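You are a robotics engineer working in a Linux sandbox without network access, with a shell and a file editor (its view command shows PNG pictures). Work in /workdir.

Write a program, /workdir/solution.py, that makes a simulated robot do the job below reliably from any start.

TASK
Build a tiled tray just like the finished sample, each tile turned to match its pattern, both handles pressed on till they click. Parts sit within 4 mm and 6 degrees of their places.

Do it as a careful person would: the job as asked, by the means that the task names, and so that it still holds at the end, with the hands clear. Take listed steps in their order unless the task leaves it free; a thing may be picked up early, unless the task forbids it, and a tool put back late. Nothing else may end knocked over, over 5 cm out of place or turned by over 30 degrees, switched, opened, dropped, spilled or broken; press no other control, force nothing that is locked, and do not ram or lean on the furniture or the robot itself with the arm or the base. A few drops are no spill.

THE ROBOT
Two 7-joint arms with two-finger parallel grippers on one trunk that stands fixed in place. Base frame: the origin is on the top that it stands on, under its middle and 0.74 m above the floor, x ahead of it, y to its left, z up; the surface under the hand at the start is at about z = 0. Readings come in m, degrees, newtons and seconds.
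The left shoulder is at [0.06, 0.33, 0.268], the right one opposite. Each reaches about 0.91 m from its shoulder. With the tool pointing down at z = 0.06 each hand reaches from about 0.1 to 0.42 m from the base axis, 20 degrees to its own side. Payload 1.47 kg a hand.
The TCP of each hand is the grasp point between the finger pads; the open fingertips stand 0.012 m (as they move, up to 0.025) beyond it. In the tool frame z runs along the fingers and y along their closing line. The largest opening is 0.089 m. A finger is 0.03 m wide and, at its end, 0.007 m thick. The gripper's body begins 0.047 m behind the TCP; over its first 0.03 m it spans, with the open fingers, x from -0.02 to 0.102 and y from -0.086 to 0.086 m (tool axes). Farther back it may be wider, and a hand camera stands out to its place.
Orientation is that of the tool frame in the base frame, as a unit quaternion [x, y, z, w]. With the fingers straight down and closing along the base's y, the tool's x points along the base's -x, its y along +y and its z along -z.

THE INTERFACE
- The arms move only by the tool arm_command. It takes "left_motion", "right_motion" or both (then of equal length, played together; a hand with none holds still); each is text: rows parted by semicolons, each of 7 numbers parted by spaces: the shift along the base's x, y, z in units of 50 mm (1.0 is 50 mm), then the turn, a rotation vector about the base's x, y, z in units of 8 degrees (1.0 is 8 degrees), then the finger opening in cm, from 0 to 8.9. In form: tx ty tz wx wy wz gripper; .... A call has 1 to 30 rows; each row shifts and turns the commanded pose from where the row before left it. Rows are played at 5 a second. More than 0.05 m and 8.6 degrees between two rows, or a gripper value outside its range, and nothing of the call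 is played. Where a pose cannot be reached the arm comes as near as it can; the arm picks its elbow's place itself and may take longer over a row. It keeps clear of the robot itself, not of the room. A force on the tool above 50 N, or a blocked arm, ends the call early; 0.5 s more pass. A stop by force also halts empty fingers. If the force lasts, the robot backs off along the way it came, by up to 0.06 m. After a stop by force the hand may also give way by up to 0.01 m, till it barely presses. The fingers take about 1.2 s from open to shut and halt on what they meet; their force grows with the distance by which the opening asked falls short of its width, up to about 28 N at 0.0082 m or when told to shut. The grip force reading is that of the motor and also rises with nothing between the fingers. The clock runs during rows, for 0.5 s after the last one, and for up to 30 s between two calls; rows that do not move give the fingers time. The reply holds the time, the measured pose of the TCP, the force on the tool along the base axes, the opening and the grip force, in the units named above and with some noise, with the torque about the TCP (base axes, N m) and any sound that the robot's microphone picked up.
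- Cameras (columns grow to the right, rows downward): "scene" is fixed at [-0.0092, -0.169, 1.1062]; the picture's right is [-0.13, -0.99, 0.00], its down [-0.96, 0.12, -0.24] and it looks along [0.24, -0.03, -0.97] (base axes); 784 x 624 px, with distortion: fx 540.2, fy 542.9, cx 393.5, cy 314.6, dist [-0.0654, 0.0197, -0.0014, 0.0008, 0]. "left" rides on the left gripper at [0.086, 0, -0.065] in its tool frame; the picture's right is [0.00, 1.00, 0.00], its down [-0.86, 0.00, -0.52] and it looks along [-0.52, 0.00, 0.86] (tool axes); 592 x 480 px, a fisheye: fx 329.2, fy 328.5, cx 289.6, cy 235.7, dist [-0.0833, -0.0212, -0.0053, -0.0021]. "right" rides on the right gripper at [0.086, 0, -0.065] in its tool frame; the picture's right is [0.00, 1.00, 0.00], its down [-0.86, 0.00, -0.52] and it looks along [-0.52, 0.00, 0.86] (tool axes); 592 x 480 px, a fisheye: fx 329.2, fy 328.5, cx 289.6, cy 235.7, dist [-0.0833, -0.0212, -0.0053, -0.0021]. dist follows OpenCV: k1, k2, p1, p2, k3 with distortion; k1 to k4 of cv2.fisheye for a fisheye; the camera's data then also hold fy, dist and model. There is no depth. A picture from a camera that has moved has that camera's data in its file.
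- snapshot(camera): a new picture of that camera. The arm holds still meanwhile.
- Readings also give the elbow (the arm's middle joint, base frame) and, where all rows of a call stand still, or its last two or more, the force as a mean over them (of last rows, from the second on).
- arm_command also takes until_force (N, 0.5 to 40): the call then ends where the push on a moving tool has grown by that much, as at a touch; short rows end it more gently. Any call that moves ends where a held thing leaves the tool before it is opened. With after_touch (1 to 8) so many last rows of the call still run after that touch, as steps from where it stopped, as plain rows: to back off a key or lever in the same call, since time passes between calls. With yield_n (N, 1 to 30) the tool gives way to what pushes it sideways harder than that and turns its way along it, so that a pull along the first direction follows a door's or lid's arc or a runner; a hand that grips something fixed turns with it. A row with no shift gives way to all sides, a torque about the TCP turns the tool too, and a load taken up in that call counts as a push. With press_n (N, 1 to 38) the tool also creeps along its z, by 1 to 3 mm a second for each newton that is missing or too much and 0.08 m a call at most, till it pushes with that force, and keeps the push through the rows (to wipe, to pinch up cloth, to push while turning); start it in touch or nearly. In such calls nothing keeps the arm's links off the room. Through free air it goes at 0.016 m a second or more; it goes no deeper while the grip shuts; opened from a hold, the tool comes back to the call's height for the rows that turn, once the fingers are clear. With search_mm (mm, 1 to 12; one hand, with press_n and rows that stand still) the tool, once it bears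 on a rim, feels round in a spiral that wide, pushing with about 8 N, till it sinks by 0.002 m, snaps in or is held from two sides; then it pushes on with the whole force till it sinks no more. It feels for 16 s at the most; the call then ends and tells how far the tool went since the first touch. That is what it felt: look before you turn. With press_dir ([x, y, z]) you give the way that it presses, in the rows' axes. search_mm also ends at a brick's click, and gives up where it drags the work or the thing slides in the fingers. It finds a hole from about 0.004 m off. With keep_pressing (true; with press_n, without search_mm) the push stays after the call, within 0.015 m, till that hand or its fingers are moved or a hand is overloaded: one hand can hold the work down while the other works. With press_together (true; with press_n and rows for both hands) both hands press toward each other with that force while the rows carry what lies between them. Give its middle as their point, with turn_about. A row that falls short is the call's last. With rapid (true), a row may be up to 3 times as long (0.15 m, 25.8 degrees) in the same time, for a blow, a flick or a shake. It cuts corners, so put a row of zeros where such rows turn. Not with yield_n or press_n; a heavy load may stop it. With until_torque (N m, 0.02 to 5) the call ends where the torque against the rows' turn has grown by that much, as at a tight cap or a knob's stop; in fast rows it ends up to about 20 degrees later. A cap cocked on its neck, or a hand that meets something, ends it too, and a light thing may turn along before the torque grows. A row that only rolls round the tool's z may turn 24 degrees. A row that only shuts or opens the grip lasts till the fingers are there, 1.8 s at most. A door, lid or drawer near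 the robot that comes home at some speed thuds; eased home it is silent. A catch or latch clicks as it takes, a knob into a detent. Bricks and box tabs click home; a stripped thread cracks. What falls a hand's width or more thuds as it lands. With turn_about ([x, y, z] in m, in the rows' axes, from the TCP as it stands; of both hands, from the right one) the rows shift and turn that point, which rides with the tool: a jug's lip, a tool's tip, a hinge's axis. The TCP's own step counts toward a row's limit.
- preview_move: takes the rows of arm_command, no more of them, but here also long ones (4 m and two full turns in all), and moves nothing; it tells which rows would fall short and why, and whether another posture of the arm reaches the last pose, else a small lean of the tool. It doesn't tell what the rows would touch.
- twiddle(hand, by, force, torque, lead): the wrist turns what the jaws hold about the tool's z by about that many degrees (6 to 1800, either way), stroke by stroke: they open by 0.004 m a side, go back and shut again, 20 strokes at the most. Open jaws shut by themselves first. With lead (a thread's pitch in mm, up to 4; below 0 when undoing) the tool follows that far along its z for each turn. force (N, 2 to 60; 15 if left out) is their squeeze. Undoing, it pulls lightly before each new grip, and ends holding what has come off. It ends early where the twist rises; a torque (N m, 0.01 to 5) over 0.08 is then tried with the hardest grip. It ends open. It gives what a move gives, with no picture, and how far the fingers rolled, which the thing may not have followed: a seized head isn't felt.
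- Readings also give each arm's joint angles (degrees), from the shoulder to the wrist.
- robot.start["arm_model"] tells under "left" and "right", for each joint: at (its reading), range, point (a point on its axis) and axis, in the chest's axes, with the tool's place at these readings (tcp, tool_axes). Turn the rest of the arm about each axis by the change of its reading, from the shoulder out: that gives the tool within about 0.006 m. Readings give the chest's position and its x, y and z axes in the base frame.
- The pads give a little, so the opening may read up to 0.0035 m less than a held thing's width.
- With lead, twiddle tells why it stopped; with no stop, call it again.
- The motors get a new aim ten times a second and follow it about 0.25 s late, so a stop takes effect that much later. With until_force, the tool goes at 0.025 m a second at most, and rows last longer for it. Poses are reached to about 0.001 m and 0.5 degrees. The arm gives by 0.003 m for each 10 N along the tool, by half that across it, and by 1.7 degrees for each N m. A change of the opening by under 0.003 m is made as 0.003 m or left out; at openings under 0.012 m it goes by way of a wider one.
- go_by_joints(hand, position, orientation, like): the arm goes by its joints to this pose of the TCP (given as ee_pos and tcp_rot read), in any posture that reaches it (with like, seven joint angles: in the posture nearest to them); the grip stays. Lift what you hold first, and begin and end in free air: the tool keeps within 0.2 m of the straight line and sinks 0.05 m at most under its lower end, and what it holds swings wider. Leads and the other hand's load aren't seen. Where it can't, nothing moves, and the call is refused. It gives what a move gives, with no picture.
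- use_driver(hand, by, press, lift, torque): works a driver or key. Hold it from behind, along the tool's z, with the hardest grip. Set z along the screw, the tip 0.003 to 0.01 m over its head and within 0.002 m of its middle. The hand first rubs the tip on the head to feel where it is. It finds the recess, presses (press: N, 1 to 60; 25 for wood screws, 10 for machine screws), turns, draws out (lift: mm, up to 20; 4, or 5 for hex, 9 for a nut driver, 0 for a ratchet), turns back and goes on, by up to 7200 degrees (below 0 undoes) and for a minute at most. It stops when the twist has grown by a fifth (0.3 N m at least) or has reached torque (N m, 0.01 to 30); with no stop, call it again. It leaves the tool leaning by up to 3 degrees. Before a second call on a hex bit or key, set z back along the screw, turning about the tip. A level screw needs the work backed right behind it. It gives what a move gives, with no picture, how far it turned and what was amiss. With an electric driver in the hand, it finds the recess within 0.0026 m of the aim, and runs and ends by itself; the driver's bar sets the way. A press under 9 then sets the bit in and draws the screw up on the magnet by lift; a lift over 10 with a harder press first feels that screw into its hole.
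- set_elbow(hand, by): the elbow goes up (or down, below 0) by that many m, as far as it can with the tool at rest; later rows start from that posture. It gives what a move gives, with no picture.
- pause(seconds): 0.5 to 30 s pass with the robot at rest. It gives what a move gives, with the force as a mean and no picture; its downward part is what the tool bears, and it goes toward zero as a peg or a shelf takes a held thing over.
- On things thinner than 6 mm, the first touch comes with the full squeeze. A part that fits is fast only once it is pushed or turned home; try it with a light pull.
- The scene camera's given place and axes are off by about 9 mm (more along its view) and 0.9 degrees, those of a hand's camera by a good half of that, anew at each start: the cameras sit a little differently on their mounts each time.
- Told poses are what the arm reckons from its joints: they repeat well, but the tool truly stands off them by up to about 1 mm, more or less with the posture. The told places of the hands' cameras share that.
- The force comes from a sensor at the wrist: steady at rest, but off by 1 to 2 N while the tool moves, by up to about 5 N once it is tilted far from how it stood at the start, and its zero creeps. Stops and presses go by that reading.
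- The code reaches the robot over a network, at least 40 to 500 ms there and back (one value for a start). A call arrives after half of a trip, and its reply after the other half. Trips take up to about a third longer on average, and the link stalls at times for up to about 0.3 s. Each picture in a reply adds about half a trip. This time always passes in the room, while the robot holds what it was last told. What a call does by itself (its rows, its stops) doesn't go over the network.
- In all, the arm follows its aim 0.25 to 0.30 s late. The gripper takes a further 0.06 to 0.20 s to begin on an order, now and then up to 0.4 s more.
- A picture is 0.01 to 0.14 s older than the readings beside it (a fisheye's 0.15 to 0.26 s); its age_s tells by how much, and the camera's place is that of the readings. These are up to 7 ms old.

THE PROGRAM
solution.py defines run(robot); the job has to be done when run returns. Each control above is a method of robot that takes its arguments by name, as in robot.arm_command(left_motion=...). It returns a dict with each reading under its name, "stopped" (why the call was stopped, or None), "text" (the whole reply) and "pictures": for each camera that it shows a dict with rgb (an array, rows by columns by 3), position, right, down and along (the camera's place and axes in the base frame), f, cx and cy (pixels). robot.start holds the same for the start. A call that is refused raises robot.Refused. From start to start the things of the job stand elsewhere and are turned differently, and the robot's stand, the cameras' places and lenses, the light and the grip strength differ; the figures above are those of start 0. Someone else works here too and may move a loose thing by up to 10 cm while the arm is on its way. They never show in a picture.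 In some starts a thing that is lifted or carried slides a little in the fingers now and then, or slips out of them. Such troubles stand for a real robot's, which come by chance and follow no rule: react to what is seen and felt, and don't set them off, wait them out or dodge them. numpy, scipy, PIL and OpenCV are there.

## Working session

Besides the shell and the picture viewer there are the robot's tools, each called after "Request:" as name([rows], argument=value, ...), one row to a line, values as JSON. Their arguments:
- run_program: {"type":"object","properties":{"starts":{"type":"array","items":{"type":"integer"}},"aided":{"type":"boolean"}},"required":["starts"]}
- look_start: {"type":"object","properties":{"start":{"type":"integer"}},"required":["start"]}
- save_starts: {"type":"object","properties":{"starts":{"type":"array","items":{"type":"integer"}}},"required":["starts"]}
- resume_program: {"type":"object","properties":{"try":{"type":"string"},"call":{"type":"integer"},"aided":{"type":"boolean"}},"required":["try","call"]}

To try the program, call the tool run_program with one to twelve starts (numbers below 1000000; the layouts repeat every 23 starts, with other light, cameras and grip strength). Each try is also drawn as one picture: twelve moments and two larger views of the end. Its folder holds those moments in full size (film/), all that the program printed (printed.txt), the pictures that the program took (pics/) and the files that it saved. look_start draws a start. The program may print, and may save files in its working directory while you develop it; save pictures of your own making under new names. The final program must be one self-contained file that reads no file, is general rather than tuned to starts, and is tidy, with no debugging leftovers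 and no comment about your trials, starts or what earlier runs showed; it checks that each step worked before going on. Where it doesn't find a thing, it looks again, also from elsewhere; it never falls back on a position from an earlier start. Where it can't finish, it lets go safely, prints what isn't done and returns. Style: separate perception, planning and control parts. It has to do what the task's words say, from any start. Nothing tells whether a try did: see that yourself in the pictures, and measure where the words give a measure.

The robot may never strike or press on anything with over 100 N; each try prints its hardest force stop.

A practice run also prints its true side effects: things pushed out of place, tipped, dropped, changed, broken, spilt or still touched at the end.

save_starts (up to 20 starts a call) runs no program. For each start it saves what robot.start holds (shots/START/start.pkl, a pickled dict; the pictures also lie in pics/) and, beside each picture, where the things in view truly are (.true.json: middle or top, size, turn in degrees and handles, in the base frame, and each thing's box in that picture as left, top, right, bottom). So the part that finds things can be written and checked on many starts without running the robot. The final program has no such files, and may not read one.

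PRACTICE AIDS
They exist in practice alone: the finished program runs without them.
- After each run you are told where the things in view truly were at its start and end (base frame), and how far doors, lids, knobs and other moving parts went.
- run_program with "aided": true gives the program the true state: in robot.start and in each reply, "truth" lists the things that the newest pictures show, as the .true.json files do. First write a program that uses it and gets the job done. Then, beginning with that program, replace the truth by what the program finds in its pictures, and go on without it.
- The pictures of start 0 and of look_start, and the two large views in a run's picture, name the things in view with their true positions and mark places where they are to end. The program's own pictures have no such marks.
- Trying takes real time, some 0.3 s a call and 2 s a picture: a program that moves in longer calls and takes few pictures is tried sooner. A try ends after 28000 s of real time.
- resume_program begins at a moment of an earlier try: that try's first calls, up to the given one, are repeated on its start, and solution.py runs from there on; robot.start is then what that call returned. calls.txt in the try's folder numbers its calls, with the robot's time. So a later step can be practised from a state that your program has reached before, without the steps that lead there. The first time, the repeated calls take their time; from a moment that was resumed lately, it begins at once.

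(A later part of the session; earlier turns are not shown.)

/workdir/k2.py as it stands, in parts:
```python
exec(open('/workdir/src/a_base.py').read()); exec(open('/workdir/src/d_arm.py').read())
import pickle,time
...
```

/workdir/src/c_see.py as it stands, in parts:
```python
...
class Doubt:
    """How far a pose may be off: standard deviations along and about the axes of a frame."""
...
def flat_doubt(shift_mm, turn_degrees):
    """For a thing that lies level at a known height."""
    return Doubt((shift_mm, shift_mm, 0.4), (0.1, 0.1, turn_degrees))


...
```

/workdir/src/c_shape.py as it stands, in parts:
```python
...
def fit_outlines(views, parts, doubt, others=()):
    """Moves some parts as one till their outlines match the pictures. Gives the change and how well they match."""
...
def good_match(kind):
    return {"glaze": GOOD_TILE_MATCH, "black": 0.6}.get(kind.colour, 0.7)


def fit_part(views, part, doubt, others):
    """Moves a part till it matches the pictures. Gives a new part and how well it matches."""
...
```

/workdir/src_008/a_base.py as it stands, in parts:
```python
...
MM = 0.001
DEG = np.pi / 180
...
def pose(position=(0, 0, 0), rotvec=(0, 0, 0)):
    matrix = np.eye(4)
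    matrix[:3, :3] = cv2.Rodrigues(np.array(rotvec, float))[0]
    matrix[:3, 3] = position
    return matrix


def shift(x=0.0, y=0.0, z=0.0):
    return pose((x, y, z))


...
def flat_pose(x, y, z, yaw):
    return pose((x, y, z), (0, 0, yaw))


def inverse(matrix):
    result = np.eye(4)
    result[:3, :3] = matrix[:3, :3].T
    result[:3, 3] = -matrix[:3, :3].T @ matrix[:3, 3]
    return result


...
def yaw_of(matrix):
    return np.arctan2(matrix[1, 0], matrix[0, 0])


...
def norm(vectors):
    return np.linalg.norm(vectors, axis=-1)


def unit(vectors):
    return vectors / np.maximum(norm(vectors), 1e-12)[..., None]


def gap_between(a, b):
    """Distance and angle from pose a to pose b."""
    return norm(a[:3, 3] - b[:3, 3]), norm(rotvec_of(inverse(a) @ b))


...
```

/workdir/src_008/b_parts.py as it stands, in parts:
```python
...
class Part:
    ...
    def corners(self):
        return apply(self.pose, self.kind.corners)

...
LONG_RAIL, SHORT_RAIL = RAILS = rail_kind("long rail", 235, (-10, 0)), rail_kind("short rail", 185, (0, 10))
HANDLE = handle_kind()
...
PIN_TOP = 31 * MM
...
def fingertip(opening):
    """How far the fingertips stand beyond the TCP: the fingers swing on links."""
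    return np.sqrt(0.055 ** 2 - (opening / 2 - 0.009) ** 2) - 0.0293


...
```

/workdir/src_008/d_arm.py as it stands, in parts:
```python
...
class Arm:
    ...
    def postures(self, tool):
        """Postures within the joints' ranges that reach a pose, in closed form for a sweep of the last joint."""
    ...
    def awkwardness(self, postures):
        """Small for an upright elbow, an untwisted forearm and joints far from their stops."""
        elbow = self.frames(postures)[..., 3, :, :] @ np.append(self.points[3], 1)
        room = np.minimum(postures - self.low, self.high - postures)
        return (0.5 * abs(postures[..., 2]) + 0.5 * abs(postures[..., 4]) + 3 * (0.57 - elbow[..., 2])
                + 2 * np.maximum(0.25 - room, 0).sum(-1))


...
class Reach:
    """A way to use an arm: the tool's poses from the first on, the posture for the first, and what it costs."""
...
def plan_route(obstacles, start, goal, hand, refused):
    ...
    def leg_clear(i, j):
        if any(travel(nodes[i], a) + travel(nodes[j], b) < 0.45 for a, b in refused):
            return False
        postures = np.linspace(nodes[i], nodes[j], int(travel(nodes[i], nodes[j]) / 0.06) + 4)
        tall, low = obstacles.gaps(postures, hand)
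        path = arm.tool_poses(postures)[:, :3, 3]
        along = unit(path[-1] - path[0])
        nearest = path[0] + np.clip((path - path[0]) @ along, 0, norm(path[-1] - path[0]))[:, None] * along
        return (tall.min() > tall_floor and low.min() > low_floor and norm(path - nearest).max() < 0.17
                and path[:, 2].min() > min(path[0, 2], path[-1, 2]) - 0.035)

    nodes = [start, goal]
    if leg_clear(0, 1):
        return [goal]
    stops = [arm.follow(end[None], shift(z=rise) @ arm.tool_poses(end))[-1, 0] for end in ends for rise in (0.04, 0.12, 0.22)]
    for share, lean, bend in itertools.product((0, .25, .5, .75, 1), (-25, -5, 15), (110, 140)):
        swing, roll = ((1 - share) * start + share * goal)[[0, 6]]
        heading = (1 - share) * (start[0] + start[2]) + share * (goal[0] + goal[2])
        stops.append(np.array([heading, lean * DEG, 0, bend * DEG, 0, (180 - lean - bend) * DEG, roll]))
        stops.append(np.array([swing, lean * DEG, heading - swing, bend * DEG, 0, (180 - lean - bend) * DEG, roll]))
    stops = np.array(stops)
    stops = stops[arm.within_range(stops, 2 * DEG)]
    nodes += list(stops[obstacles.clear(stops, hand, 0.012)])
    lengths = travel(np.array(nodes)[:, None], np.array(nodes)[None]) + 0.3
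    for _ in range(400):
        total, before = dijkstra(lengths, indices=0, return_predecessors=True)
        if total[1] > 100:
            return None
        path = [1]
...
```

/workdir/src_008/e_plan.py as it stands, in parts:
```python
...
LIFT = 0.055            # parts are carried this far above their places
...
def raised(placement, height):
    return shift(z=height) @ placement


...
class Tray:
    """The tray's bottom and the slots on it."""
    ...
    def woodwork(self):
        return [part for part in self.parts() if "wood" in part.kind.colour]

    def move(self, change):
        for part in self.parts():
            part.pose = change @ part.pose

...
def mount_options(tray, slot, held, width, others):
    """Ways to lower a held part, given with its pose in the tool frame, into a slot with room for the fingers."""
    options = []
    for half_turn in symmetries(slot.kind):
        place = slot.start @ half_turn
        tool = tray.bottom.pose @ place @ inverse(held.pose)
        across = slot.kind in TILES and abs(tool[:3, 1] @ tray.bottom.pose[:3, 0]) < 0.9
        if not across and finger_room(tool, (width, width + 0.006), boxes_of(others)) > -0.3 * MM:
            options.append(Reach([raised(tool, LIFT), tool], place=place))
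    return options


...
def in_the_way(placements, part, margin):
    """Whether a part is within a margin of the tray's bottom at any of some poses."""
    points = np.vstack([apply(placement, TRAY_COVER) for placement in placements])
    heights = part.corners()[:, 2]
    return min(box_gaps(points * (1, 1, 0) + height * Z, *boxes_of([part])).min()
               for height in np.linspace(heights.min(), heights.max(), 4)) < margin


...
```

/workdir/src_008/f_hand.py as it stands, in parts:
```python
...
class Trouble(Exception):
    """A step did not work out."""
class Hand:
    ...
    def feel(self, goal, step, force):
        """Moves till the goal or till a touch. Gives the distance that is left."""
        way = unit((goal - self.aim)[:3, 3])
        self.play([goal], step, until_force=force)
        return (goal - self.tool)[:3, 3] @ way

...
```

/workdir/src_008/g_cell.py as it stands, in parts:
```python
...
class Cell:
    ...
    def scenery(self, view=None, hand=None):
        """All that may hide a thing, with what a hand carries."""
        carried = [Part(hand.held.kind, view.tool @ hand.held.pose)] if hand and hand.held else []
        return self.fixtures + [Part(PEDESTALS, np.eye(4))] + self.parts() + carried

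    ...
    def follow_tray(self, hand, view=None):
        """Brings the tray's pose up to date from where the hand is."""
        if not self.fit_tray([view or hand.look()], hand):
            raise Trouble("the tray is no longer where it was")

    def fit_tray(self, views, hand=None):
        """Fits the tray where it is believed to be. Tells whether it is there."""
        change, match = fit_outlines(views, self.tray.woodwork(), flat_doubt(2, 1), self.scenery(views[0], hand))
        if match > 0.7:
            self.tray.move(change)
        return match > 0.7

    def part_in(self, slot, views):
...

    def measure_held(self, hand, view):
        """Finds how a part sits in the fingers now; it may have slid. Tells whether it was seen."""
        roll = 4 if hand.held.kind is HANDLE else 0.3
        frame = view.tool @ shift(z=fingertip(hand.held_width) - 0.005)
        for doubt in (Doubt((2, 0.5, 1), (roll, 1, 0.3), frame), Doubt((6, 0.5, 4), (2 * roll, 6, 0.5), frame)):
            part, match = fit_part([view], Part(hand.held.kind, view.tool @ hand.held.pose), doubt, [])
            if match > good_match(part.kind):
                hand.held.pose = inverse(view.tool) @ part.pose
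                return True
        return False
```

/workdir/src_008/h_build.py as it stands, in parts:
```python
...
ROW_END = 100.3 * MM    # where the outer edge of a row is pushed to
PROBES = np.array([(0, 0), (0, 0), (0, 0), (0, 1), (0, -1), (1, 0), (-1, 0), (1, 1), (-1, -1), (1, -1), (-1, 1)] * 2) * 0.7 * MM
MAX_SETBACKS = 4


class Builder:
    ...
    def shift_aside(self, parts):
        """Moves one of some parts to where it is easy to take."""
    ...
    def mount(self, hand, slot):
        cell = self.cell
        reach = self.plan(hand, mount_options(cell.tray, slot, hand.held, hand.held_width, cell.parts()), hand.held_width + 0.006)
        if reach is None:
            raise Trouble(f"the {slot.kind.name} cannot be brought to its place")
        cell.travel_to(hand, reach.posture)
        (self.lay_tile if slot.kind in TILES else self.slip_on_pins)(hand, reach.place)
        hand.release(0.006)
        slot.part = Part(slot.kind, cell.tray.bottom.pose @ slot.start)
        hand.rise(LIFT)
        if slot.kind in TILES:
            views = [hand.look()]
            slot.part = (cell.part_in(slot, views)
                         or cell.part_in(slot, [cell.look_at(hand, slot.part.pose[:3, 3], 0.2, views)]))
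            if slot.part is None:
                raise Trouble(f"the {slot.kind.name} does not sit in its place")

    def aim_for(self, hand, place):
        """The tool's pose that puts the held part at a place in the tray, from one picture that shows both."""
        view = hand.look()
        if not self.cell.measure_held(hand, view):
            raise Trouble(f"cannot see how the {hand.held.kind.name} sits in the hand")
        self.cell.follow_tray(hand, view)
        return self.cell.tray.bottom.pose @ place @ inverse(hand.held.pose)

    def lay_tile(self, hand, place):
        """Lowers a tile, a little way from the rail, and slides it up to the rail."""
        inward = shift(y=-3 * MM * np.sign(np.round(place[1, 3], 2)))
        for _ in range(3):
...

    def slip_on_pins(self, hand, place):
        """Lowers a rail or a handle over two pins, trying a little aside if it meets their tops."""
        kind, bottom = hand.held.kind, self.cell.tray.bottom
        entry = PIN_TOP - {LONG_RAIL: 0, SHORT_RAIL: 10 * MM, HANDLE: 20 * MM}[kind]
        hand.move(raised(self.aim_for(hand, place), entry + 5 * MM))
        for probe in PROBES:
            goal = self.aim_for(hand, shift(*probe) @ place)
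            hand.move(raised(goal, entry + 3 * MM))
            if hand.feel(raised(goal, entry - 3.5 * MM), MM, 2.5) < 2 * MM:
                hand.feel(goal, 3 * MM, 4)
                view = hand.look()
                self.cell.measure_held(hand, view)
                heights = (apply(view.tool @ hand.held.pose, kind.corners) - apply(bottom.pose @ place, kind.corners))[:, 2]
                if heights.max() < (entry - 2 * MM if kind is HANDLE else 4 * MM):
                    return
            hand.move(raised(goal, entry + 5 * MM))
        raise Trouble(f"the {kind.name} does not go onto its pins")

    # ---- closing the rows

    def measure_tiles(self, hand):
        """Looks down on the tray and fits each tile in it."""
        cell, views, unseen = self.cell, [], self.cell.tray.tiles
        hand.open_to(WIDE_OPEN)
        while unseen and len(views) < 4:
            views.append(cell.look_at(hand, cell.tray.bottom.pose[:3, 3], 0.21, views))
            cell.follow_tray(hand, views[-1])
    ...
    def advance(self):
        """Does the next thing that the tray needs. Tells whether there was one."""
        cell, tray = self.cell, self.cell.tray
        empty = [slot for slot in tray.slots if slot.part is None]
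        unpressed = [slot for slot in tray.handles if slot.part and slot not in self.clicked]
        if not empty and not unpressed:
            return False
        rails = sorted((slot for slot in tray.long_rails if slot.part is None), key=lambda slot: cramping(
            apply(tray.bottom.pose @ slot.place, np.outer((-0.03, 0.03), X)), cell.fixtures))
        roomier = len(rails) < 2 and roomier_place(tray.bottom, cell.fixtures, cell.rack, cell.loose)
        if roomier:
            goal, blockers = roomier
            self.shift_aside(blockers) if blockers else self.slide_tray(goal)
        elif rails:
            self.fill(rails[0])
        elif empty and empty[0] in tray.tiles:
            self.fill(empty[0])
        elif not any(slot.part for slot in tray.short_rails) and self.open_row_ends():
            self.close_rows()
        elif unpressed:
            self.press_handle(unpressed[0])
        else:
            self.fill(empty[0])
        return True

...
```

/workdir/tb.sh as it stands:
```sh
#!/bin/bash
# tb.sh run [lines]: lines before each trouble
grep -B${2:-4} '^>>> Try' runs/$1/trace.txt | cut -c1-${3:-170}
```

```bash
cd /workdir && python - <<'EOF'
def sub(p,a,b,n=1):
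    s=open(p).read(); assert s.count(a)>=1,(p,a); open(p,'w').write(s.replace(a,b) if n==0 else s.replace(a,b,n))
p='src/d_arm.py'
sub(p,'''        along = unit(path[-1] - path[0])
        nearest = path[0] + np.clip((path - path[0]) @ along, 0, norm(path[-1] - path[0]))[:, None] * along
        return (tall.min() > tall_floor and low.min() > low_floor and norm(path - nearest).max() < 0.17
''','''        bulge = norm(path - np.linspace(path[0], path[-1], len(path))).max()
        return (tall.min() > tall_floor and low.min() > low_floor and bulge < 0.18
''')
sub(p,'''        swing, roll = ((1 - share) * start + share * goal)[[0, 6]]
        heading = (1 - share) * (start[0] + start[2]) + share * (goal[0] + goal[2])
        stops.append(np.array([heading, lean * DEG, 0, bend * DEG, 0, (180 - lean - bend) * DEG, roll]))
        stops.append(np.array([swing, lean * DEG, heading - swing, bend * DEG, 0, (180 - lean - bend) * DEG, roll]))
''','''        swing, _, swivel, _, twist, nod, roll = (1 - share) * start + share * goal
        stops.append(np.array([swing + swivel, lean * DEG, 0, bend * DEG, 0, (180 - lean - bend) * DEG, roll]))
        stops.append(np.array([swing, lean * DEG, swivel, bend * DEG, 0, (180 - lean - bend) * DEG, roll]))
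        if abs(twist) > 20 * DEG:
            stops.append(np.array([swing, lean * DEG, swivel, bend * DEG, twist, nod, roll]))
''')
sub(p,'''0.5 * abs(postures[..., 4]) + 3''','''0.5 * abs(postures[..., 4]) + 0.15 * postures[..., 4] ** 2 + 3''')
sub(p,'''        return (0.5 * abs(postures[..., 2]) + 0.5 * abs(postures[..., 4]) + 0.15 * postures[..., 4] ** 2 + 3 * (0.57 - elbow[..., 2])
                + 2 * np.maximum(0.25 - room, 0).sum(-1))''','''        return (0.5 * abs(postures[..., 2]) + 0.5 * abs(postures[..., 4]) + 0.15 * postures[..., 4] ** 2
                + 3 * (0.57 - elbow[..., 2]) + 2 * np.maximum(0.25 - room, 0).sum(-1))''')

p='src/e_plan.py'
sub(p,'''    """Ways to lower a held part, given with its pose in the tool frame, into a slot with room for the fingers."""
    options = []
''','''    """Ways to lower a held part, given with its pose in the tool frame, into a slot with room for the fingers.

    Rails and handles first hover to one side, where they do not hide the tray's edge.
    """
    outward = tray.bottom.pose[:3, :3] @ unit(slot.place[:3, 3] * (1, 1, 0))
    options, asides = [], ((0, 0),) if slot.kind in TILES else ((0.035, 0), (-0.035, 1.5))
''')
sub(p,'''            options.append(Reach([raised(tool, LIFT), tool], place=place))
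''','''            above = raised(tool, LIFT)
            options += [Reach([shift(*aside * outward) @ above, above, tool], cost, place=place) for aside, cost in asides]
''')

p='src/g_cell.py'
sub(p,'''        change, match = fit_outlines(views, self.tray.woodwork(), flat_doubt(2, 1), self.scenery(views[0], hand))
        if match > 0.7:
            self.tray.move(change)
        return match > 0.7
''','''        bottom = self.tray.bottom.pose
        self.tray.move(flat_pose(*bottom[:2, 3], 8 * MM, yaw_of(bottom)) @ inverse(bottom))
        change, match = fit_outlines(views, self.tray.woodwork(), flat_doubt(2, 1), self.scenery(views[0], hand))
        if match > 0.6:
            self.tray.move(change)
        return match > 0.6
''')
s=open(p).read(); a=s.index('    def measure_held')
s=s[:a]+'''    def measure_held(self, hand, view):
        """Finds how a part sits in the fingers now; it may have slid. Tells whether it was seen."""
        roll = 4 if hand.held.kind is HANDLE else 0.3
        frame = view.tool @ shift(z=fingertip(hand.held_width) - 0.005)
        narrow, wide = Doubt((2, 0.5, 1), (roll, 1, 0.3), frame), Doubt((6, 0.5, 5), (2 * roll, 6, 0.5), frame)
        expected, others = Part(hand.held.kind, view.tool @ hand.held.pose), self.scenery()
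        part, match = fit_part([view], expected, wide, others)
        slid = abs(part.corners() - expected.corners()).max() > 3 * MM
        part, match = fit_part([view], part, wide, others) if slid else fit_part([view], expected, narrow, others)
        if match < (0.4 if part.kind in TILES and not slid else good_match(part.kind)):     # a held tile often glares
            return False
        hand.held.pose = inverse(view.tool) @ part.pose
        return True


'''
open(p,'w').write(s)

p='src/h_build.py'
sub(p,'''PROBES = np.array([(0, 0), (0, 0), (0, 0), (0, 1), (0, -1), (1, 0), (-1, 0), (1, 1), (-1, -1), (1, -1), (-1, 1)] * 2) * 0.7 * MM
MAX_SETBACKS = 4
''','''MAX_SETBACKS = 6
''')
sub(p,'''(self.lay_tile if slot.kind in TILES else self.slip_on_pins)(hand, reach.place)''','''(self.lay_tile if slot.kind in TILES else self.slip_on_pins)(hand, reach.place)''')
sub(p,'''        self.cell.follow_tray(hand, view)
        return self.cell.tray.bottom.pose @ place @ inverse(hand.held.pose)
''','''        self.cell.follow_tray(hand, view)
        goal = self.cell.tray.bottom.pose @ place @ inverse(hand.held.pose)
        if gap_between(goal, hand.aim)[1] > 12 * DEG:
            raise Trouble(f"the {hand.held.kind.name} has turned in the fingers")
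        return goal
''')
s=open(p).read(); a=s.index('    def slip_on_pins'); b=s.index('    # ---- closing the rows')
s=s[:a]+'''    def slip_on_pins(self, hand, place):
        """Lowers a rail or a handle over two pins. If it meets their tops, it looks again and tries a little aside."""
        kind, lookout = hand.held.kind, hand.aim
        entry = PIN_TOP - {LONG_RAIL: 0, SHORT_RAIL: 10 * MM, HANDLE: 20 * MM}[kind]
        for spread in np.linspace(-0.15, 1.3, 20).clip(0) * MM:
            along, one_end, other_end = self.chance.uniform(-spread, spread, 3)
            aside = flat_pose(0.7 * along, 0.5 * one_end + 0.7 * other_end, 0, one_end / kind.length)
            goal = self.aim_for(hand, place @ aside)
            hand.move(raised(goal, LIFT - 0.01), raised(goal, entry + 6 * MM))
            if hand.feel(raised(goal, entry - 4.5 * MM), MM, 2.5) < 1.5 * MM and hand.feel(goal, 3 * MM, 4) < 7 * MM:
                return
            hand.move(raised(goal, LIFT - 0.01), lookout)
        raise Trouble(f"the {kind.name} does not go onto its pins")

'''+s[b:]
open(p,'w').write(s)
sub(p,'''        if roomier:
''','''        strays = [part for part in cell.loose if in_the_way([tray.bottom.pose], part, 0.002 if roomier or rails else 0.024)]
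        if strays:
            self.shift_aside(strays)
        elif roomier:
''')
EOF
cat > exp1.py <<'EOF'

# experiment: frame only
def _tray_init(self, bottom, f=Tray.__init__):
    f(self, bottom); self.slots = self.long_rails + self.short_rails + self.handles
Tray.__init__ = _tray_init
Builder.open_row_ends = lambda self: []
EOF
./build.sh dev.py exp1.py && python -c "import solution" && cat build.sh
```

```text
2073 solution.py
#!/bin/bash
# usage: build.sh [extra files...]  -> solution.py
cd /workdir; cat src/[a-h]_*.py "$@" > solution.py; python -m py_compile solution.py && wc -l solution.py
```

```bash
cd /workdir && python - <<'EOF'
p='src/h_build.py'; s=open(p).read()
s=s.replace("flat_pose(0.7 * along, 0.5 * one_end + 0.7 * other_end, 0, one_end / kind.length)","flat_pose(0.7 * along, (one_end + other_end) / 2, 0, (one_end - other_end) / kind.length)")
open(p,'w').write(s)
EOF
./build.sh dev.py exp1.py; sed -n 1,30p t26.py
```

```text
2073 solution.py
exec(open('/workdir/t25.py').read().split("if __name__")[0])
for s in map(int,sys.argv[1:]):
    c,ry=setup(s); b=Builder(c); t=time.time(); B=c.tray.bottom
    loose=[Part(LONG_RAIL if 'long' in t['name'] else SHORT_RAIL,flat_pose(*t['centre'],t['yaw']*DEG)) for t in truth(s) if 'rail' in t['name']]
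    l0=cramping(apply(B.pose,WORKING_POINTS),c.fixtures); r=roomier_place(B,c.fixtures,c.rack,loose); t=time.time()-t
    d=''
    if r: d='%s %.0f blockers %d'%((r[0]-B.pose)[:2,3]*1000,yaw_of(inverse(B.pose)@r[0])/DEG,len(r[1])); B.pose=r[0]
    print('%2d'%s,'lack %.0f -> %.0f'%(l0*1000,1000*cramping(apply(B.pose,WORKING_POINTS),c.fixtures)),check(c,b),d,'%.1fs'%t,flush=True)
```

Request:
run_program(starts=[20,0,14,22,9,7])

```text
start 20: the program ran to its end; ended at 663 s after 412 calls; force stops 0; side effects: tt handle1 is still touched; picture: runs/009_start20/film.png
truly, at the start (base frame, m): tray bottom middle [0.416, -0.407, 0.02], turned -84.0 degrees; corner tile middle [0.285, -0.152, 0.013], turned -87.0 degrees; border tile middle [0.202, -0.154, 0.013], turned -9.0 degrees; border tile middle [0.455, -0.152, 0.013], turned -180.0 degrees; corner tile middle [0.455, -0.065, 0.013], turned -2.0 degrees; border tile middle [0.37, -0.065, 0.013], turned -94.0 degrees; flower tile middle [0.285, -0.239, 0.013], turned 0.0 degrees; flower tile middle [0.37, -0.152, 0.013], turned 3.0 degrees; border tile middle [0.2, -0.065, 0.013], turned -92.0 degrees; corner tile middle [0.285, -0.065, 0.013], turned 1.0 degrees; border tile middle [0.206, -0.239, 0.013], turned 88.0 degrees; border tile middle [0.455, -0.239, 0.013], turned -177.0 degrees; corner tile middle [0.37, -0.239, 0.013], turned 3.0 degrees; long rail middle [0.404, -0.628, 0.01], turned -177.0 degrees; short rail middle [0.11, -0.482, 0.01], turned 115.0 degrees; long rail middle [0.234, -0.51, 0.01], turned -103.0 degrees
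truly, at the end (base frame, m): tray bottom middle [0.35, -0.44, 0.02], turned -88.0 degrees; corner tile middle [0.285, -0.152, 0.013], turned -87.0 degrees; border tile middle [0.202, -0.154, 0.013], turned -9.0 degrees; border tile middle [0.455, -0.152, 0.013], turned -180.0 degrees; corner tile middle [0.455, -0.065, 0.013], turned -2.0 degrees; border tile middle [0.37, -0.065, 0.013], turned -94.0 degrees; flower tile middle [0.285, -0.239, 0.013], turned 0.0 degrees; flower tile middle [0.37, -0.152, 0.013], turned 3.0 degrees; border tile middle [0.2, -0.065, 0.013], turned -92.0 degrees; corner tile middle [0.285, -0.065, 0.013], turned 1.0 degrees; border tile middle [0.206, -0.239, 0.013], turned 88.0 degrees; border tile middle [0.455, -0.239, 0.013], turned -177.0 degrees; corner tile middle [0.37, -0.239, 0.013], turned 3.0 degrees; long rail middle [0.266, -0.442, 0.018], turned 92.0 degrees; short rail middle [0.11, -0.482, 0.01], turned 115.0 degrees; long rail middle [0.433, -0.438, 0.018], turned -88.0 degrees
#111 Trying again: cannot see how the handle sits in the hand
#163 Trying again: the handle has turned in the fingers
#211 Trying again: the handle has turned in the fingers
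#264 Trying again: the handle has turned in the fingers
#336 Trying again: the handle has turned in the fingers
#410 Trying again: the handle has turned in the fingers
#412 cpu 113 pics 123

start 0: the program ran to its end; ended at 304 s after 177 calls; force stops 0; side effects: tt side0 is still touched; picture: runs/009_start0/film.png
truly, at the start (base frame, m): tray bottom middle [0.368, -0.434, 0.02], turned 91.0 degrees; corner tile middle [0.285, -0.052, 0.013], turned -87.0 degrees; border tile middle [0.203, -0.056, 0.013], turned -1.0 degrees; border tile middle [0.455, -0.052, 0.013], turned -180.0 degrees; corner tile middle [0.461, 0.029, 0.013], turned -5.0 degrees; border tile middle [0.366, 0.034, 0.013], turned -93.0 degrees; flower tile middle [0.285, -0.139, 0.013], turned 0.0 degrees; flower tile middle [0.37, -0.052, 0.013], turned 3.0 degrees; border tile middle [0.205, 0.037, 0.013], turned -88.0 degrees; corner tile middle [0.282, 0.034, 0.013], turned 3.0 degrees; border tile middle [0.208, -0.135, 0.013], turned 99.0 degrees; border tile middle [0.461, -0.137, 0.013], turned 179.0 degrees; corner tile middle [0.367, -0.145, 0.013], turned 3.0 degrees; long rail middle [0.174, -0.343, 0.01], turned -114.0 degrees; short rail middle [0.32, -0.63, 0.01], turned 0.0 degrees; long rail middle [0.242, -0.591, 0.01], turned -3.0 degrees
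truly, at the end (base frame, m): tray bottom middle [0.368, -0.434, 0.02], turned 91.0 degrees; corner tile middle [0.285, -0.052, 0.013], turned -87.0 degrees; border tile middle [0.203, -0.056, 0.013], turned -1.0 degrees; border tile middle [0.455, -0.052, 0.013], turned -180.0 degrees; corner tile middle [0.461, 0.029, 0.013], turned -5.0 degrees; border tile middle [0.366, 0.034, 0.013], turned -93.0 degrees; flower tile middle [0.285, -0.139, 0.013], turned 0.0 degrees; flower tile middle [0.37, -0.052, 0.013], turned 3.0 degrees; border tile middle [0.205, 0.037, 0.013], turned -88.0 degrees; corner tile middle [0.282, 0.034, 0.013], turned 3.0 degrees; border tile middle [0.208, -0.135, 0.013], turned 99.0 degrees; border tile middle [0.461, -0.137, 0.013], turned 179.0 degrees; corner tile middle [0.367, -0.145, 0.013], turned 3.0 degrees; long rail middle [0.55, -0.523, 0.357], turned 18.0 degrees; short rail middle [0.32, -0.63, 0.01], turned 0.0 degrees; long rail middle [0.283, -0.434, 0.018], turned -89.0 degrees
#40 Trying again: a long rail is not in the right hand
#86 Trying again: the right hand does not get to where it should
#111 Trying again: the right hand does not get to where it should
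#148 Trying again: no clear way for the right arm
#157 Trying again: no clear way for the right arm
#168 Trying again: no clear way for the right arm
#177 Traceback (most recent call last):
  File "solution.py", line 2062, in run
    try: _run(rec)
         ~~~~^^^^^
  File "solution.py", line 1987, in run
    cell.park(hand)
    ~~~~~~~~~^^^^^^
  File "solution.py", line 1486, in park
    self.travel_to(hand, reach.posture)
    ~~~~~~~~~~~~~~^^^^^^^^^^^^^^^^^^^^^
  File "solution.py", line 1475, in travel_to
    raise Trouble(f"no clear way for the {hand.side} arm")
<run_path>.Trouble: no clear way for the right arm

#177 cpu 81 pics 49

start 14: the program ran to its end; ended at 626 s after 259 calls; force stops 0; side effects: none; picture: runs/009_start14/film.png
truly, at the start (base frame, m): tray bottom middle [0.321, -0.205, 0.02], turned -7.0 degrees; corner tile middle [0.285, 0.048, 0.013], turned -87.0 degrees; border tile middle [0.2, 0.048, 0.013], turned -4.0 degrees; border tile middle [0.457, 0.05, 0.013], turned 177.0 degrees; corner tile middle [0.455, 0.135, 0.013], turned -2.0 degrees; border tile middle [0.37, 0.135, 0.013], turned -91.0 degrees; flower tile middle [0.285, -0.039, 0.013], turned 0.0 degrees; flower tile middle [0.37, 0.048, 0.013], turned 3.0 degrees; border tile middle [0.2, 0.135, 0.013], turned -92.0 degrees; corner tile middle [0.285, 0.135, 0.013], turned 1.0 degrees; border tile middle [0.2, -0.039, 0.013], turned 93.0 degrees; border tile middle [0.448, -0.035, 0.013], turned -179.0 degrees; corner tile middle [0.37, -0.043, 0.013], turned 7.0 degrees; long rail middle [0.294, -0.348, 0.01], turned 6.0 degrees; short rail middle [0.17, -0.51, 0.01], turned -152.0 degrees; long rail middle [0.271, -0.412, 0.01],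 turned 7.0 degrees
truly, at the end (base frame, m): tray bottom middle [0.321, -0.205, 0.02], turned -7.0 degrees; corner tile middle [0.285, 0.048, 0.013], turned -87.0 degrees; border tile middle [0.2, 0.048, 0.013], turned -4.0 degrees; border tile middle [0.457, 0.05, 0.013], turned 177.0 degrees; corner tile middle [0.455, 0.135, 0.013], turned -2.0 degrees; border tile middle [0.37, 0.135, 0.013], turned -91.0 degrees; flower tile middle [0.285, -0.039, 0.013], turned 0.0 degrees; flower tile middle [0.37, 0.048, 0.013], turned 3.0 degrees; border tile middle [0.2, 0.135, 0.013], turned -92.0 degrees; corner tile middle [0.285, 0.135, 0.013], turned 1.0 degrees; border tile middle [0.2, -0.039, 0.013], turned 93.0 degrees; border tile middle [0.448, -0.035, 0.013], turned -179.0 degrees; corner tile middle [0.37, -0.043, 0.013], turned 7.0 degrees; long rail middle [0.387, -0.377, 0.01], turned 7.0 degrees; short rail middle [0.17, -0.51, 0.01], turned -152.0 degrees; long rail middle [0.271, -0.412, 0.01], turned 7.0 degrees
#37 Trying again: the tray's rail is not between the fingers
#62 Trying again: the tray's rail is not between the fingers
#113 Trying again: could not find: tray bottom
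#161 Trying again: could not find: tray bottom
#209 Trying again: could not find: tray bottom
#257 Trying again: could not find: tray bottom
#259 cpu 316 pics 121

start 22: the program ran to its end; ended at 797 s after 382 calls; force stops 0; side effects: none; picture: runs/009_start22/film.png
truly, at the start (base frame, m): tray bottom middle [0.31, -0.342, 0.02], turned -92.0 degrees; corner tile middle [0.285, -0.052, 0.013], turned -87.0 degrees; border tile middle [0.195, -0.051, 0.013], turned -1.0 degrees; border tile middle [0.458, -0.052, 0.013], turned -174.0 degrees; corner tile middle [0.455, 0.035, 0.013], turned -2.0 degrees; border tile middle [0.366, 0.036, 0.013], turned -88.0 degrees; flower tile middle [0.285, -0.139, 0.013], turned 0.0 degrees; flower tile middle [0.37, -0.052, 0.013], turned 3.0 degrees; border tile middle [0.197, 0.034, 0.013], turned -99.0 degrees; corner tile middle [0.285, 0.035, 0.013], turned 1.0 degrees; border tile middle [0.207, -0.141, 0.013], turned 91.0 degrees; border tile middle [0.461, -0.138, 0.013], turned -171.0 degrees; corner tile middle [0.37, -0.139, 0.013], turned 3.0 degrees; long rail middle [0.397, -0.52, 0.01], turned 174.0 degrees; short rail middle [0.293, -0.585, 0.01], turned 2.0 degrees; long rail middle [0.125, -0.509, 0.01], turned -69.0 degrees
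truly, at the end (base frame, m): tray bottom middle [0.311, -0.34, 0.02], turned -91.0 degrees; corner tile middle [0.285, -0.052, 0.013], turned -87.0 degrees; border tile middle [0.195, -0.051, 0.013], turned -1.0 degrees; border tile middle [0.458, -0.052, 0.013], turned -174.0 degrees; corner tile middle [0.455, 0.035, 0.013], turned -2.0 degrees; border tile middle [0.366, 0.036, 0.013], turned -88.0 degrees; flower tile middle [0.285, -0.139, 0.013], turned 0.0 degrees; flower tile middle [0.37, -0.052, 0.013], turned 3.0 degrees; border tile middle [0.197, 0.034, 0.013], turned -99.0 degrees; corner tile middle [0.285, 0.035, 0.013], turned 1.0 degrees; border tile middle [0.207, -0.141, 0.013], turned 91.0 degrees; border tile middle [0.461, -0.138, 0.013], turned -171.0 degrees; corner tile middle [0.37, -0.139, 0.013], turned 3.0 degrees; long rail middle [0.226, -0.338, 0.018], turned -91.0 degrees; short rail middle [0.313, -0.23, 0.018], turned 179.0 degrees; long rail middle [0.395, -0.342, 0.018], turned -91.0 degrees
#235 Trying again: the short rail does not go onto its pins
#321 Trying again: the handle has turned in the fingers
#382 Traceback (most recent call last):
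  File "solution.py", line 2062, in run
    try: _run(rec)
         ~~~~^^^^^
  File "solution.py", line 1985, in run
    Builder(cell).build()
    ~~~~~~~~~~~~~~~~~~~^^
  File "solution.py", line 1974, in build
    self.recover()
    ~~~~~~~~~~~~^^
  File "solution.py", line 2025, in g
    r = f(*a, **k)
  File "solution.py", line 1965, in recover
    self.cell.survey()
    ~~~~~~~~~~~~~~~~^^
  File "solution.py", line 1552, in survey
    missing = self.take_stock(views, earlier)
  File "solution.py", line 2053, in g
    return f(s, *a, **k)
  File "solution.py", line 2025, in g
    r = f(*a, **k)
  File "solution.py", line 1560, in take_stock
    if not self.find_tray(views):
           ~~~~~~~~~~~~~~^^^^^^^
  File "solution.py", line 1593, in find_tray
    change, match = fit_outlines(views, [Part(part.kind, jump @ part.pose) for part in woodwork], flat_doubt(4, 2.5), others)
                    ~~~~~~~~~~~~^^^^^^^^^^^^^^^^^^^^^^^^^^^^^^^^^^^^^^^^^^^^^^^^^^^^^^^^^^^^^^^^^^^^^^^^^^^^^^^^^^^^^^^^^^^^^
  File "solution.py", line 2025, in g
    r = f(*a, **k)
  File "solution.py", line 666, in fit_outlines
    near = fit(())
  File "solution.py", line 659, in fit
    profiles = Profiles(views, moved, others, doubt, frame, int(50 * (scale or 0)) + 3, stride)
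  File "solution.py", line 589, in __init__
    outlines = [(view, part, *outline_points(view, part, list(others) + parts)) for view in views for part in parts]
                              ~~~~~~~~~~~~~~^^^^^^^^^^^^^^^^^^^^^^^^^^^^^^^^^^
  File "solution.py", line 571, in outline_points
    shares = np.concatenate([(np.arange(count) + 0.5) / max(count, 1) for count in counts])[:, None]
             ~~~~~~~~~~~~~~^^^^^^^^^^^^^^^^^^^^^^^^^^^^^^^^^^^^^^^^^^^^^^^^^^^^^^^^^^^^^^^^
ValueError: need at least one array to concatenate

#382 cpu 107 pics 108

start 9: the program ran to its end; ended at 634 s after 402 calls; force stops 0; side effects: tt side1 is still touched; picture: runs/009_start9/film.png
truly, at the start (base frame, m): tray bottom middle [0.32, -0.028, 0.02], turned -108.0 degrees; corner tile middle [0.285, 0.248, 0.013], turned -87.0 degrees; border tile middle [0.2, 0.243, 0.013], turned -8.0 degrees; border tile middle [0.461, 0.247, 0.013], turned -172.0 degrees; corner tile middle [0.455, 0.328, 0.013], turned -1.0 degrees; border tile middle [0.37, 0.335, 0.013], turned -91.0 degrees; flower tile middle [0.285, 0.162, 0.013], turned 2.0 degrees; flower tile middle [0.37, 0.248, 0.013], turned 3.0 degrees; border tile middle [0.198, 0.337, 0.013], turned -94.0 degrees; corner tile middle [0.287, 0.337, 0.013], turned 0.0 degrees; border tile middle [0.205, 0.16, 0.013], turned 88.0 degrees; border tile middle [0.452, 0.163, 0.013], turned -178.0 degrees; corner tile middle [0.37, 0.161, 0.013], turned 3.0 degrees; long rail middle [0.327, -0.211, 0.01], turned -3.0 degrees; short rail middle [0.51, -0.324, 0.01], turned -171.0 degrees; long rail middle [0.363, -0.266, 0.01], turned 177.0 degrees
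truly, at the end (base frame, m): tray bottom middle [0.32, -0.029, 0.02], turned -108.0 degrees; corner tile middle [0.285, 0.248, 0.013], turned -87.0 degrees; border tile middle [0.2, 0.243, 0.013], turned -8.0 degrees; border tile middle [0.461, 0.247, 0.013], turned -172.0 degrees; corner tile middle [0.455, 0.328, 0.013], turned -1.0 degrees; border tile middle [0.37, 0.335, 0.013], turned -91.0 degrees; flower tile middle [0.285, 0.162, 0.013], turned 2.0 degrees; flower tile middle [0.37, 0.248, 0.013], turned 3.0 degrees; border tile middle [0.198, 0.337, 0.013], turned -94.0 degrees; corner tile middle [0.287, 0.337, 0.013], turned 0.0 degrees; border tile middle [0.205, 0.16, 0.013], turned 88.0 degrees; border tile middle [0.452, 0.163, 0.013], turned -178.0 degrees; corner tile middle [0.37, 0.161, 0.013], turned 3.0 degrees; long rail middle [0.239, -0.002, 0.018], turned 72.0 degrees; short rail middle [0.51, -0.324, 0.01], turned -171.0 degrees; long rail middle [0.27, -0.507, 0.28], turned 140.0 degrees
#113 Trying again: the tray is no longer where it was
#172 Trying again: the tray is no longer where it was
#239 Trying again: the tray is no longer where it was
#286 Trying again: the tray is no longer where it was
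#349 Trying again: the tray is no longer where it was
#399 Trying again: the tray is no longer where it was
#402 cpu 106 pics 121

start 7: the program ran to its end; ended at 682 s after 354 calls; force stops 0; side effects: none; picture: runs/009_start7/film.png
truly, at the start (base frame, m): tray bottom middle [0.278, 0.057, 0.02], turned -142.0 degrees; corner tile middle [0.283, 0.352, 0.013], turned -88.0 degrees; border tile middle [0.2, 0.348, 0.013], turned -4.0 degrees; border tile middle [0.455, 0.348, 0.013], turned -180.0 degrees; corner tile middle [0.455, 0.435, 0.013], turned -2.0 degrees; border tile middle [0.368, 0.437, 0.013], turned -88.0 degrees; flower tile middle [0.285, 0.261, 0.013], turned 0.0 degrees; flower tile middle [0.37, 0.348, 0.013], turned 3.0 degrees; border tile middle [0.203, 0.431, 0.013], turned -92.0 degrees; corner tile middle [0.285, 0.435, 0.013], turned 1.0 degrees; border tile middle [0.195, 0.268, 0.013], turned 85.0 degrees; border tile middle [0.45, 0.268, 0.013], turned -178.0 degrees; corner tile middle [0.365, 0.261, 0.013], turned -1.0 degrees; long rail middle [0.32, -0.121, 0.01], turned -5.0 degrees; short rail middle [0.217, -0.229, 0.01], turned 168.0 degrees; long rail middle [0.274, -0.173, 0.01], turned -179.0 degrees
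truly, at the end (base frame, m): tray bottom middle [0.318, 0.057, 0.02], turned -159.0 degrees; corner tile middle [0.283, 0.352, 0.013], turned -88.0 degrees; border tile middle [0.2, 0.348, 0.013], turned -4.0 degrees; border tile middle [0.455, 0.348, 0.013], turned -180.0 degrees; corner tile middle [0.455, 0.435, 0.013], turned -2.0 degrees; border tile middle [0.368, 0.437, 0.013], turned -88.0 degrees; flower tile middle [0.285, 0.261, 0.013], turned 0.0 degrees; flower tile middle [0.37, 0.348, 0.013], turned 3.0 degrees; border tile middle [0.203, 0.431, 0.013], turned -92.0 degrees; corner tile middle [0.285, 0.435, 0.013], turned 1.0 degrees; border tile middle [0.195, 0.268, 0.013], turned 85.0 degrees; border tile middle [0.45, 0.268, 0.013], turned -178.0 degrees; corner tile middle [0.365, 0.261, 0.013], turned -1.0 degrees; long rail middle [0.288, 0.136, 0.018], turned 21.0 degrees; short rail middle [0.216, 0.018, 0.018], turned 111.0 degrees; long rail middle [0.349, -0.022, 0.018], turned -159.0 degrees
#163 Trying again: no clear way for the right arm
#172 Trying again: no clear way for the right arm
#244 Trying again: a handle did not stay as it was set down
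#280 Trying again: a handle did not stay as it was set down
#316 Trying again: a handle did not stay as it was set down
#352 Trying again: a handle did not stay as it was set down
#354 cpu 86 pics 95
```

```bash
cd /workdir && grep -v "part_in\|^          " runs/009_start20/trace.txt | sed -n '/^FILL handle/,$p' | head -48 | cut -c1-190
```

```text
FILL handle [109.5   0. ] cpu 39
PICK handle [ 412.53 -822.93   40.56] y10.18 t0.0 cost 1.3 roll 0 along 0 open 22
   #91 t170 go_ r p[ 415.5 -514.2  130.4] q[-21  -5  -6 140   0  45 -30] F[-0.1, 0.2, 0.1] w22.0/0 offlike 1  
   #92 t172 go_ r p[ 412.1 -823.5  111.8] q[-51  33  -4  91   3  56 -66] F[-0.4, 0.0, -0.2] w22.0/0 offlike 1  
   #93 snap 25
       fit_loose <pick m0.45 handle [ 411.2  -822.97   46.83] y10.39 t4.3 moved [-1.33 -0.04  6.27]
   #94 t175 go_ r p[ 412.4 -802.7  165.5] q[-50  26  -4  93   2  61  35] F[-0.7, 0.4, 0.1] w22.0/0 offlike 2  
   #95 snap 26
       fit_loose <pick m1.00 handle [ 413.69 -822.65   40.48] y10.23 t0.0 moved [ 1.15  0.29 -0.09]
   #96 t178 go_ r p[ 411.7 -823.   112.1] q[-52  33  -3  91   2  56 -66] F[-0.4, 0.2, 0.2] w22.0/0 offlike 0  
   #97 t179 arm r p[ 413.1 -823.1   79.2] q[-52  36  -3  92   2  52 -66] F[-0.1, 0.2, 0.3] w22.0/0   
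   #98 t181 arm r p[ 413.3 -822.8   56.8] q[-52  38  -3  93   2  50 -66] F[-0.4, 0.4, 0.5] w22.0/0 {'until_force': 4}  
       feel <come_down [ 0.04 -0.08 -0.23] [ 0.11  0.01 -0.24]
   #99 t182 arm r p[ 413.6 -823.    57.9] q[-52  38  -3  93   2  50 -66] F[-0.2, 0.2, 0.3] w10.9/28   
   #100 t184 arm r p[ 413.4 -822.3  112.2] q[-52  33  -3  91   2  56 -66] F[0.1, 0.4, -1.0] w10.9/28   
MOUNT 
   #101 t186 go_ r p[ 410.3 -618.5  303.1] q[-40  -5   1 110   0  75 -48] F[-0.2, 0.4, -0.9] w10.9/28 offlike 1  
   #102 t188 go_ r p[ 370.7 -290.4  138.3] q[ -1 -24   9 156   5  48   6] F[-0.2, 0.0, -1.0] w10.9/28 offlike 0  
   #103 snap 27
       fit_part <measure_held m0.98 moved [-2.56 -0.38 -1.52] [-0.75  4.77 -0.07]
       fit_part <measure_held m0.96 moved [-1.15 -0.04  1.73] [0.28 1.86 0.02]
       fit_outlines <fit_tray m0.95 moved [-0.33 -0.04 -0.59] -0.13
   #104 t190 arm r p[ 375.4 -326.7  100.3] q[ -4 -13   5 152   2  46   1] F[0.8, 0.9, -0.3] w10.9/28   
   #105 t192 arm r p[ 374.9 -326.3   93.1] q[ -4 -12   5 153   2  45   1] F[-0.7, 0.2, 0.8] w10.9/28 {'until_force': 2.5} stopped in row 10 (right hand): TOUCH 
       feel <slip_on_pins [ 0.18 -0.06  3.15] [-0.06 -0.24  0.19]
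   #106 t194 arm r p[ 370.5 -290.7  139.1] q[ -1 -24   8 156   5  48   6] F[-0.1, 0.2, -0.5] w10.9/28   
   #107 snap 28
       fit_part <measure_held m0.99 moved [-1.02 -0.17  2.72] [0.65 3.85 0.07]
       fit_part <measure_held m0.99 moved [-0.74 -0.34  0.55] [0.75 0.89 0.2 ]
       fit_outlines <fit_tray m0.95 moved [-1.89 -0.27 -0.96] 0.65
   #108 t196 arm r p[ 375.4 -327.3  102. ] q[ -4  -9   5 148   1  52   2] F[0.9, 0.9, -0.6] w11.2/28   
   #109 t198 arm r p[ 375.  -326.9   96.7] q[ -4  -8   5 148   0  51   2] F[-0.6, 0.5, 0.1] w11.2/28 {'until_force': 2.5} stopped in row 8 (right hand): TOUCH 
       feel <slip_on_pins [-0.22 -0.31  4.69] [-0.02  0.08 -0.07]
   #110 t200 arm r p[ 371.2 -290.6  138.7] q[ -1 -24   8 156   5  48   6] F[-0.3, 0.3, -1.1] w11.2/27   
   #111 snap 29
       fit_part <measure_held m0.65 moved [ 0.64 -0.07 -0.85] [0.31 1.43 0.  ]
       fit_part <measure_held m0.59 moved [-0.13 -0.04  0.23] [0.05 0.29 0.02]
>>> Trying again: cannot see how the handle sits in the hand
RECOVER 
SET_DOWN 
   #112 snap 30
       fit_part <measure_held m0.94 moved [ 0.88 -0.19 -1.71] [0.41 0.68 0.09]
       fit_part <measure_held m0.76 moved [ 0.78 -0.07 -0.83] [0.42 0.98 0.02]
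   #113 t203 go_ r p[ 165.1 -620.2  112.1] q[-73 -11   4 148   0  56   0] F[0.0, 0.3, -0.9] w10.9/27 offlike 2  
   #114 t205 arm r p[ 165.4 -619.8   72.4] q[-73  -5   4 150  -1  48   1] F[-0.2, 0.5, -0.9] w10.9/28   
   #115 t206 arm r p[ 165.4 -620.    72. ] q[-73  -5   4 150  -1  48   1] F[-0.5, 0.6, 0.1] w10.9/28 {'until_force': 3} stopped in row 2 (right hand): TOUCH 
       feel <set_down [ 0.5  -0.15 14.36] [-0.1   0.05  0.05]
   #116 t207 arm r p[ 165.5 -620.1   72. ] q[-73  -5   4 150  -1  48   1] F[-0.3, 0.4, -0.1] w18.5/0   
```

```bash
cd /workdir && ./tb.sh 009_start0 6 190; echo; ./tb.sh 009_start14 9 190 | head -12
```

```text
       fit_loose <pick m1.00 long rail [ 242.11 -590.75   10.05] y177.20 t0.0 moved [-0.02  0.31  0.05]
   #37 t93 arm r p[ 268.  -592.5   53.6] q[-46  -5  -6 156  -2  29 -47] F[0.0, -0.3, -0.1] w28.4/0   
   #38 t95 arm r p[ 267.8 -592.    31.3] q[-45   0  -6 157  -1  24 -48] F[-0.6, -0.4, 0.4] w28.4/0 {'until_force': 4}  
       feel <come_down [ 0.21 -0.01 -0.43] [-0.1   0.22 -0.18]
   #39 t97 arm r p[ 267.7 -592.    31.3] q[-45   0  -6 157  -1  24 -48] F[-0.4, -0.4, 0.7] w15.9/22   
   #40 t99 arm r p[ 267.8 -592.4   86.7] q[-45 -11  -6 155  -2  36 -47] F[-0.3, -0.5, -0.2] w6.8/0  stopped in row 4 (right hand): the held thing left the tool; the commanded pose is now the
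>>> Trying again: a long rail is not in the right hand
--
   #82 t179 arm r p[ 283.4 -458.7   94.8] q[-33 -30   4 169   3  41  57] F[-0.5, -0.2, -0.3] w28.1/0   
   #83 t182 go_ r p[ 552.4 -443.5  375.6] q[  8 -25 -13 140  79   1 108] F[-1.2, 0.5, -0.2] w28.1/0 offlike 1  
   #84 t184 go_ r p[ 184.2 -319.3   86. ] q[ 48 -30 -29 168 159 -41 153] F[-0.2, -0.2, -0.1] w28.1/0 offlike 4  
   #85 snap 29
       fit_loose <pick m0.99 long rail [ 174.3  -342.67   10.12] y66.31 t0.0 moved [ 0.01 -0.14  0.47]
   #86 t186 arm r p[ 184.2 -318.9   80.3] q[ 48 -28 -29 168 159 -39 152] F[-0.3, -0.5, -0.1] w28.1/0   
>>> Trying again: the right hand does not get to where it should
--
   #107 t226 arm r p[ 200.  -560.5  256.4] q[-59 -42   0 148   0  74  31] F[-0.5, -0.3, -0.4] w28.4/0   
   #108 t228 go_ r p[ 535.1 -496.6  364.7] q[ -4 -25 -15 140  79  17  93] F[-0.8, 0.3, -0.4] w28.4/0 offlike 1  
   #109 t231 go_ r p[ 184.6 -319.5   86.4] q[ 48 -30 -28 168 158 -41 153] F[-0.2, -0.6, -0.3] w28.4/0 offlike 4  
   #110 snap 38
       fit_loose <pick m0.99 long rail [ 174.52 -342.77   10.17] y66.37 t0.0 moved [ 0.29 -0.06  0.39]
   #111 t233 arm r p[ 184.9 -319.5   57.8] q[ 72 -32 -46 172 142 -38 176] F[-0.2, -0.6, -0.4] w28.4/0   
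>>> Trying again: the right hand does not get to where it should
--
   #143 go_by_joints REFUSED it found no way there; nothing moved [ 22.   0. -30. 133.   0.  47. -99.]
   #144 go_by_joints REFUSED it found no way there; nothing moved [ 37. -25. -28. 140.  93.  -5.  42.]
   #145 go_by_joints REFUSED it found no way there; nothing moved [ 32. -25. -28. 140.  63.  10.  -6.]
   #146 go_by_joints REFUSED it found no way there; nothing moved [ 27. -25. -29. 140.   0.  65. -54.]
   #147 go_by_joints REFUSED it found no way there; nothing moved [ 27. -25. -29. 140.  34.  25. -54.]
   #148 go_by_joints REFUSED it found no way there; nothing moved [ -2.  -5.   0. 140.   0.  45. -54.]
>>> Trying again: no clear way for the right arm
--
   #152 go_by_joints REFUSED it found no way there; nothing moved [-64.  -5.  -7. 140.  30.  22.  23.]
   #153 go_by_joints REFUSED it found no way there; nothing moved [-29. -25. -14. 110.  61.   8.  45.]
   #154 go_by_joints REFUSED it found no way there; nothing moved [-42.  -5.   0. 140.   0.  45.  45.]
   #155 go_by_joints REFUSED it found no way there; nothing moved [-29. -25. -14. 140.   0.  65.  45.]
   #156 go_by_joints REFUSED it found no way there; nothing moved [-29.  15. -14. 110.  61.   8.  45.]
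   #157 go_by_joints REFUSED it found no way there; nothing moved [  7. -25. -20. 110.  91.  -6.  68.]
>>> Trying again: no clear way for the right arm
--
   #163 t300 go_ r p[ 509.3 -524.6  333.3] q[ 17 -25 -25 140  96 -13  61] F[-0.9, 0.8, -0.4] w15.9/24 offlike 1  
   #164 go_by_joints REFUSED it found no way there; nothing moved [-90. -10.  -0. 154.  -0.  36.   0.]
   #165 go_by_joints REFUSED it found no way there; nothing moved [-10. -25. -19. 140.  72.  -1.  45.]
   #166 go_by_joints REFUSED it found no way there; nothing moved [-37. -25. -13. 140.  48.  12.  30.]
   #167 go_by_joints REFUSED it found no way there; nothing moved [-63.  -5.  -6. 140.  24.  24.  15.]
   #168 go_by_joints REFUSED it found no way there; nothing moved [-63. -25.  -6. 140.   0.  65.  15.]
>>> Trying again: no clear way for the right arm

SLIDE_TRAY 
   #32 t76 arm r p[ 242.1 -431.3  254.2] q[-38 -44  12 147   1  89 149] F[0.2, 0.4, -0.2] w27.5/0   
   #33 t80 go_ r p[ 302.3 -286.2   92.8] q[ 12 -33  -2 171  -1  42  18] F[0.2, 0.1, -0.1] w27.5/0 offlike 0  
   #34 snap 16
       fit_outlines <fit_tray m0.80 moved [ 2.75  0.19 -0.93] 0.07
   #35 t81 arm r p[ 305.5 -285.6   60.8] q[ 11 -25  -2 172  -1  32  18] F[0.2, 0.0, 0.1] w27.5/0   
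   #36 t83 arm r p[ 305.5 -286.1   38.8] q[ 11 -18  -2 173  -1  25  18] F[0.4, 0.3, -0.3] w27.5/0 {'until_force': 4}  
       feel <come_down [-0.04 -0.01  0.01] [ 0.04 -0.12  0.01]
   #37 t84 arm r p[ 305.5 -286.1   38.8] q[ 11 -18  -2 173  -1  25  18] F[0.5, 0.2, 0.0] w5.3/0   
>>> Trying again: the tray's rail is not between the fingers
--
SLIDE_TRAY 
```

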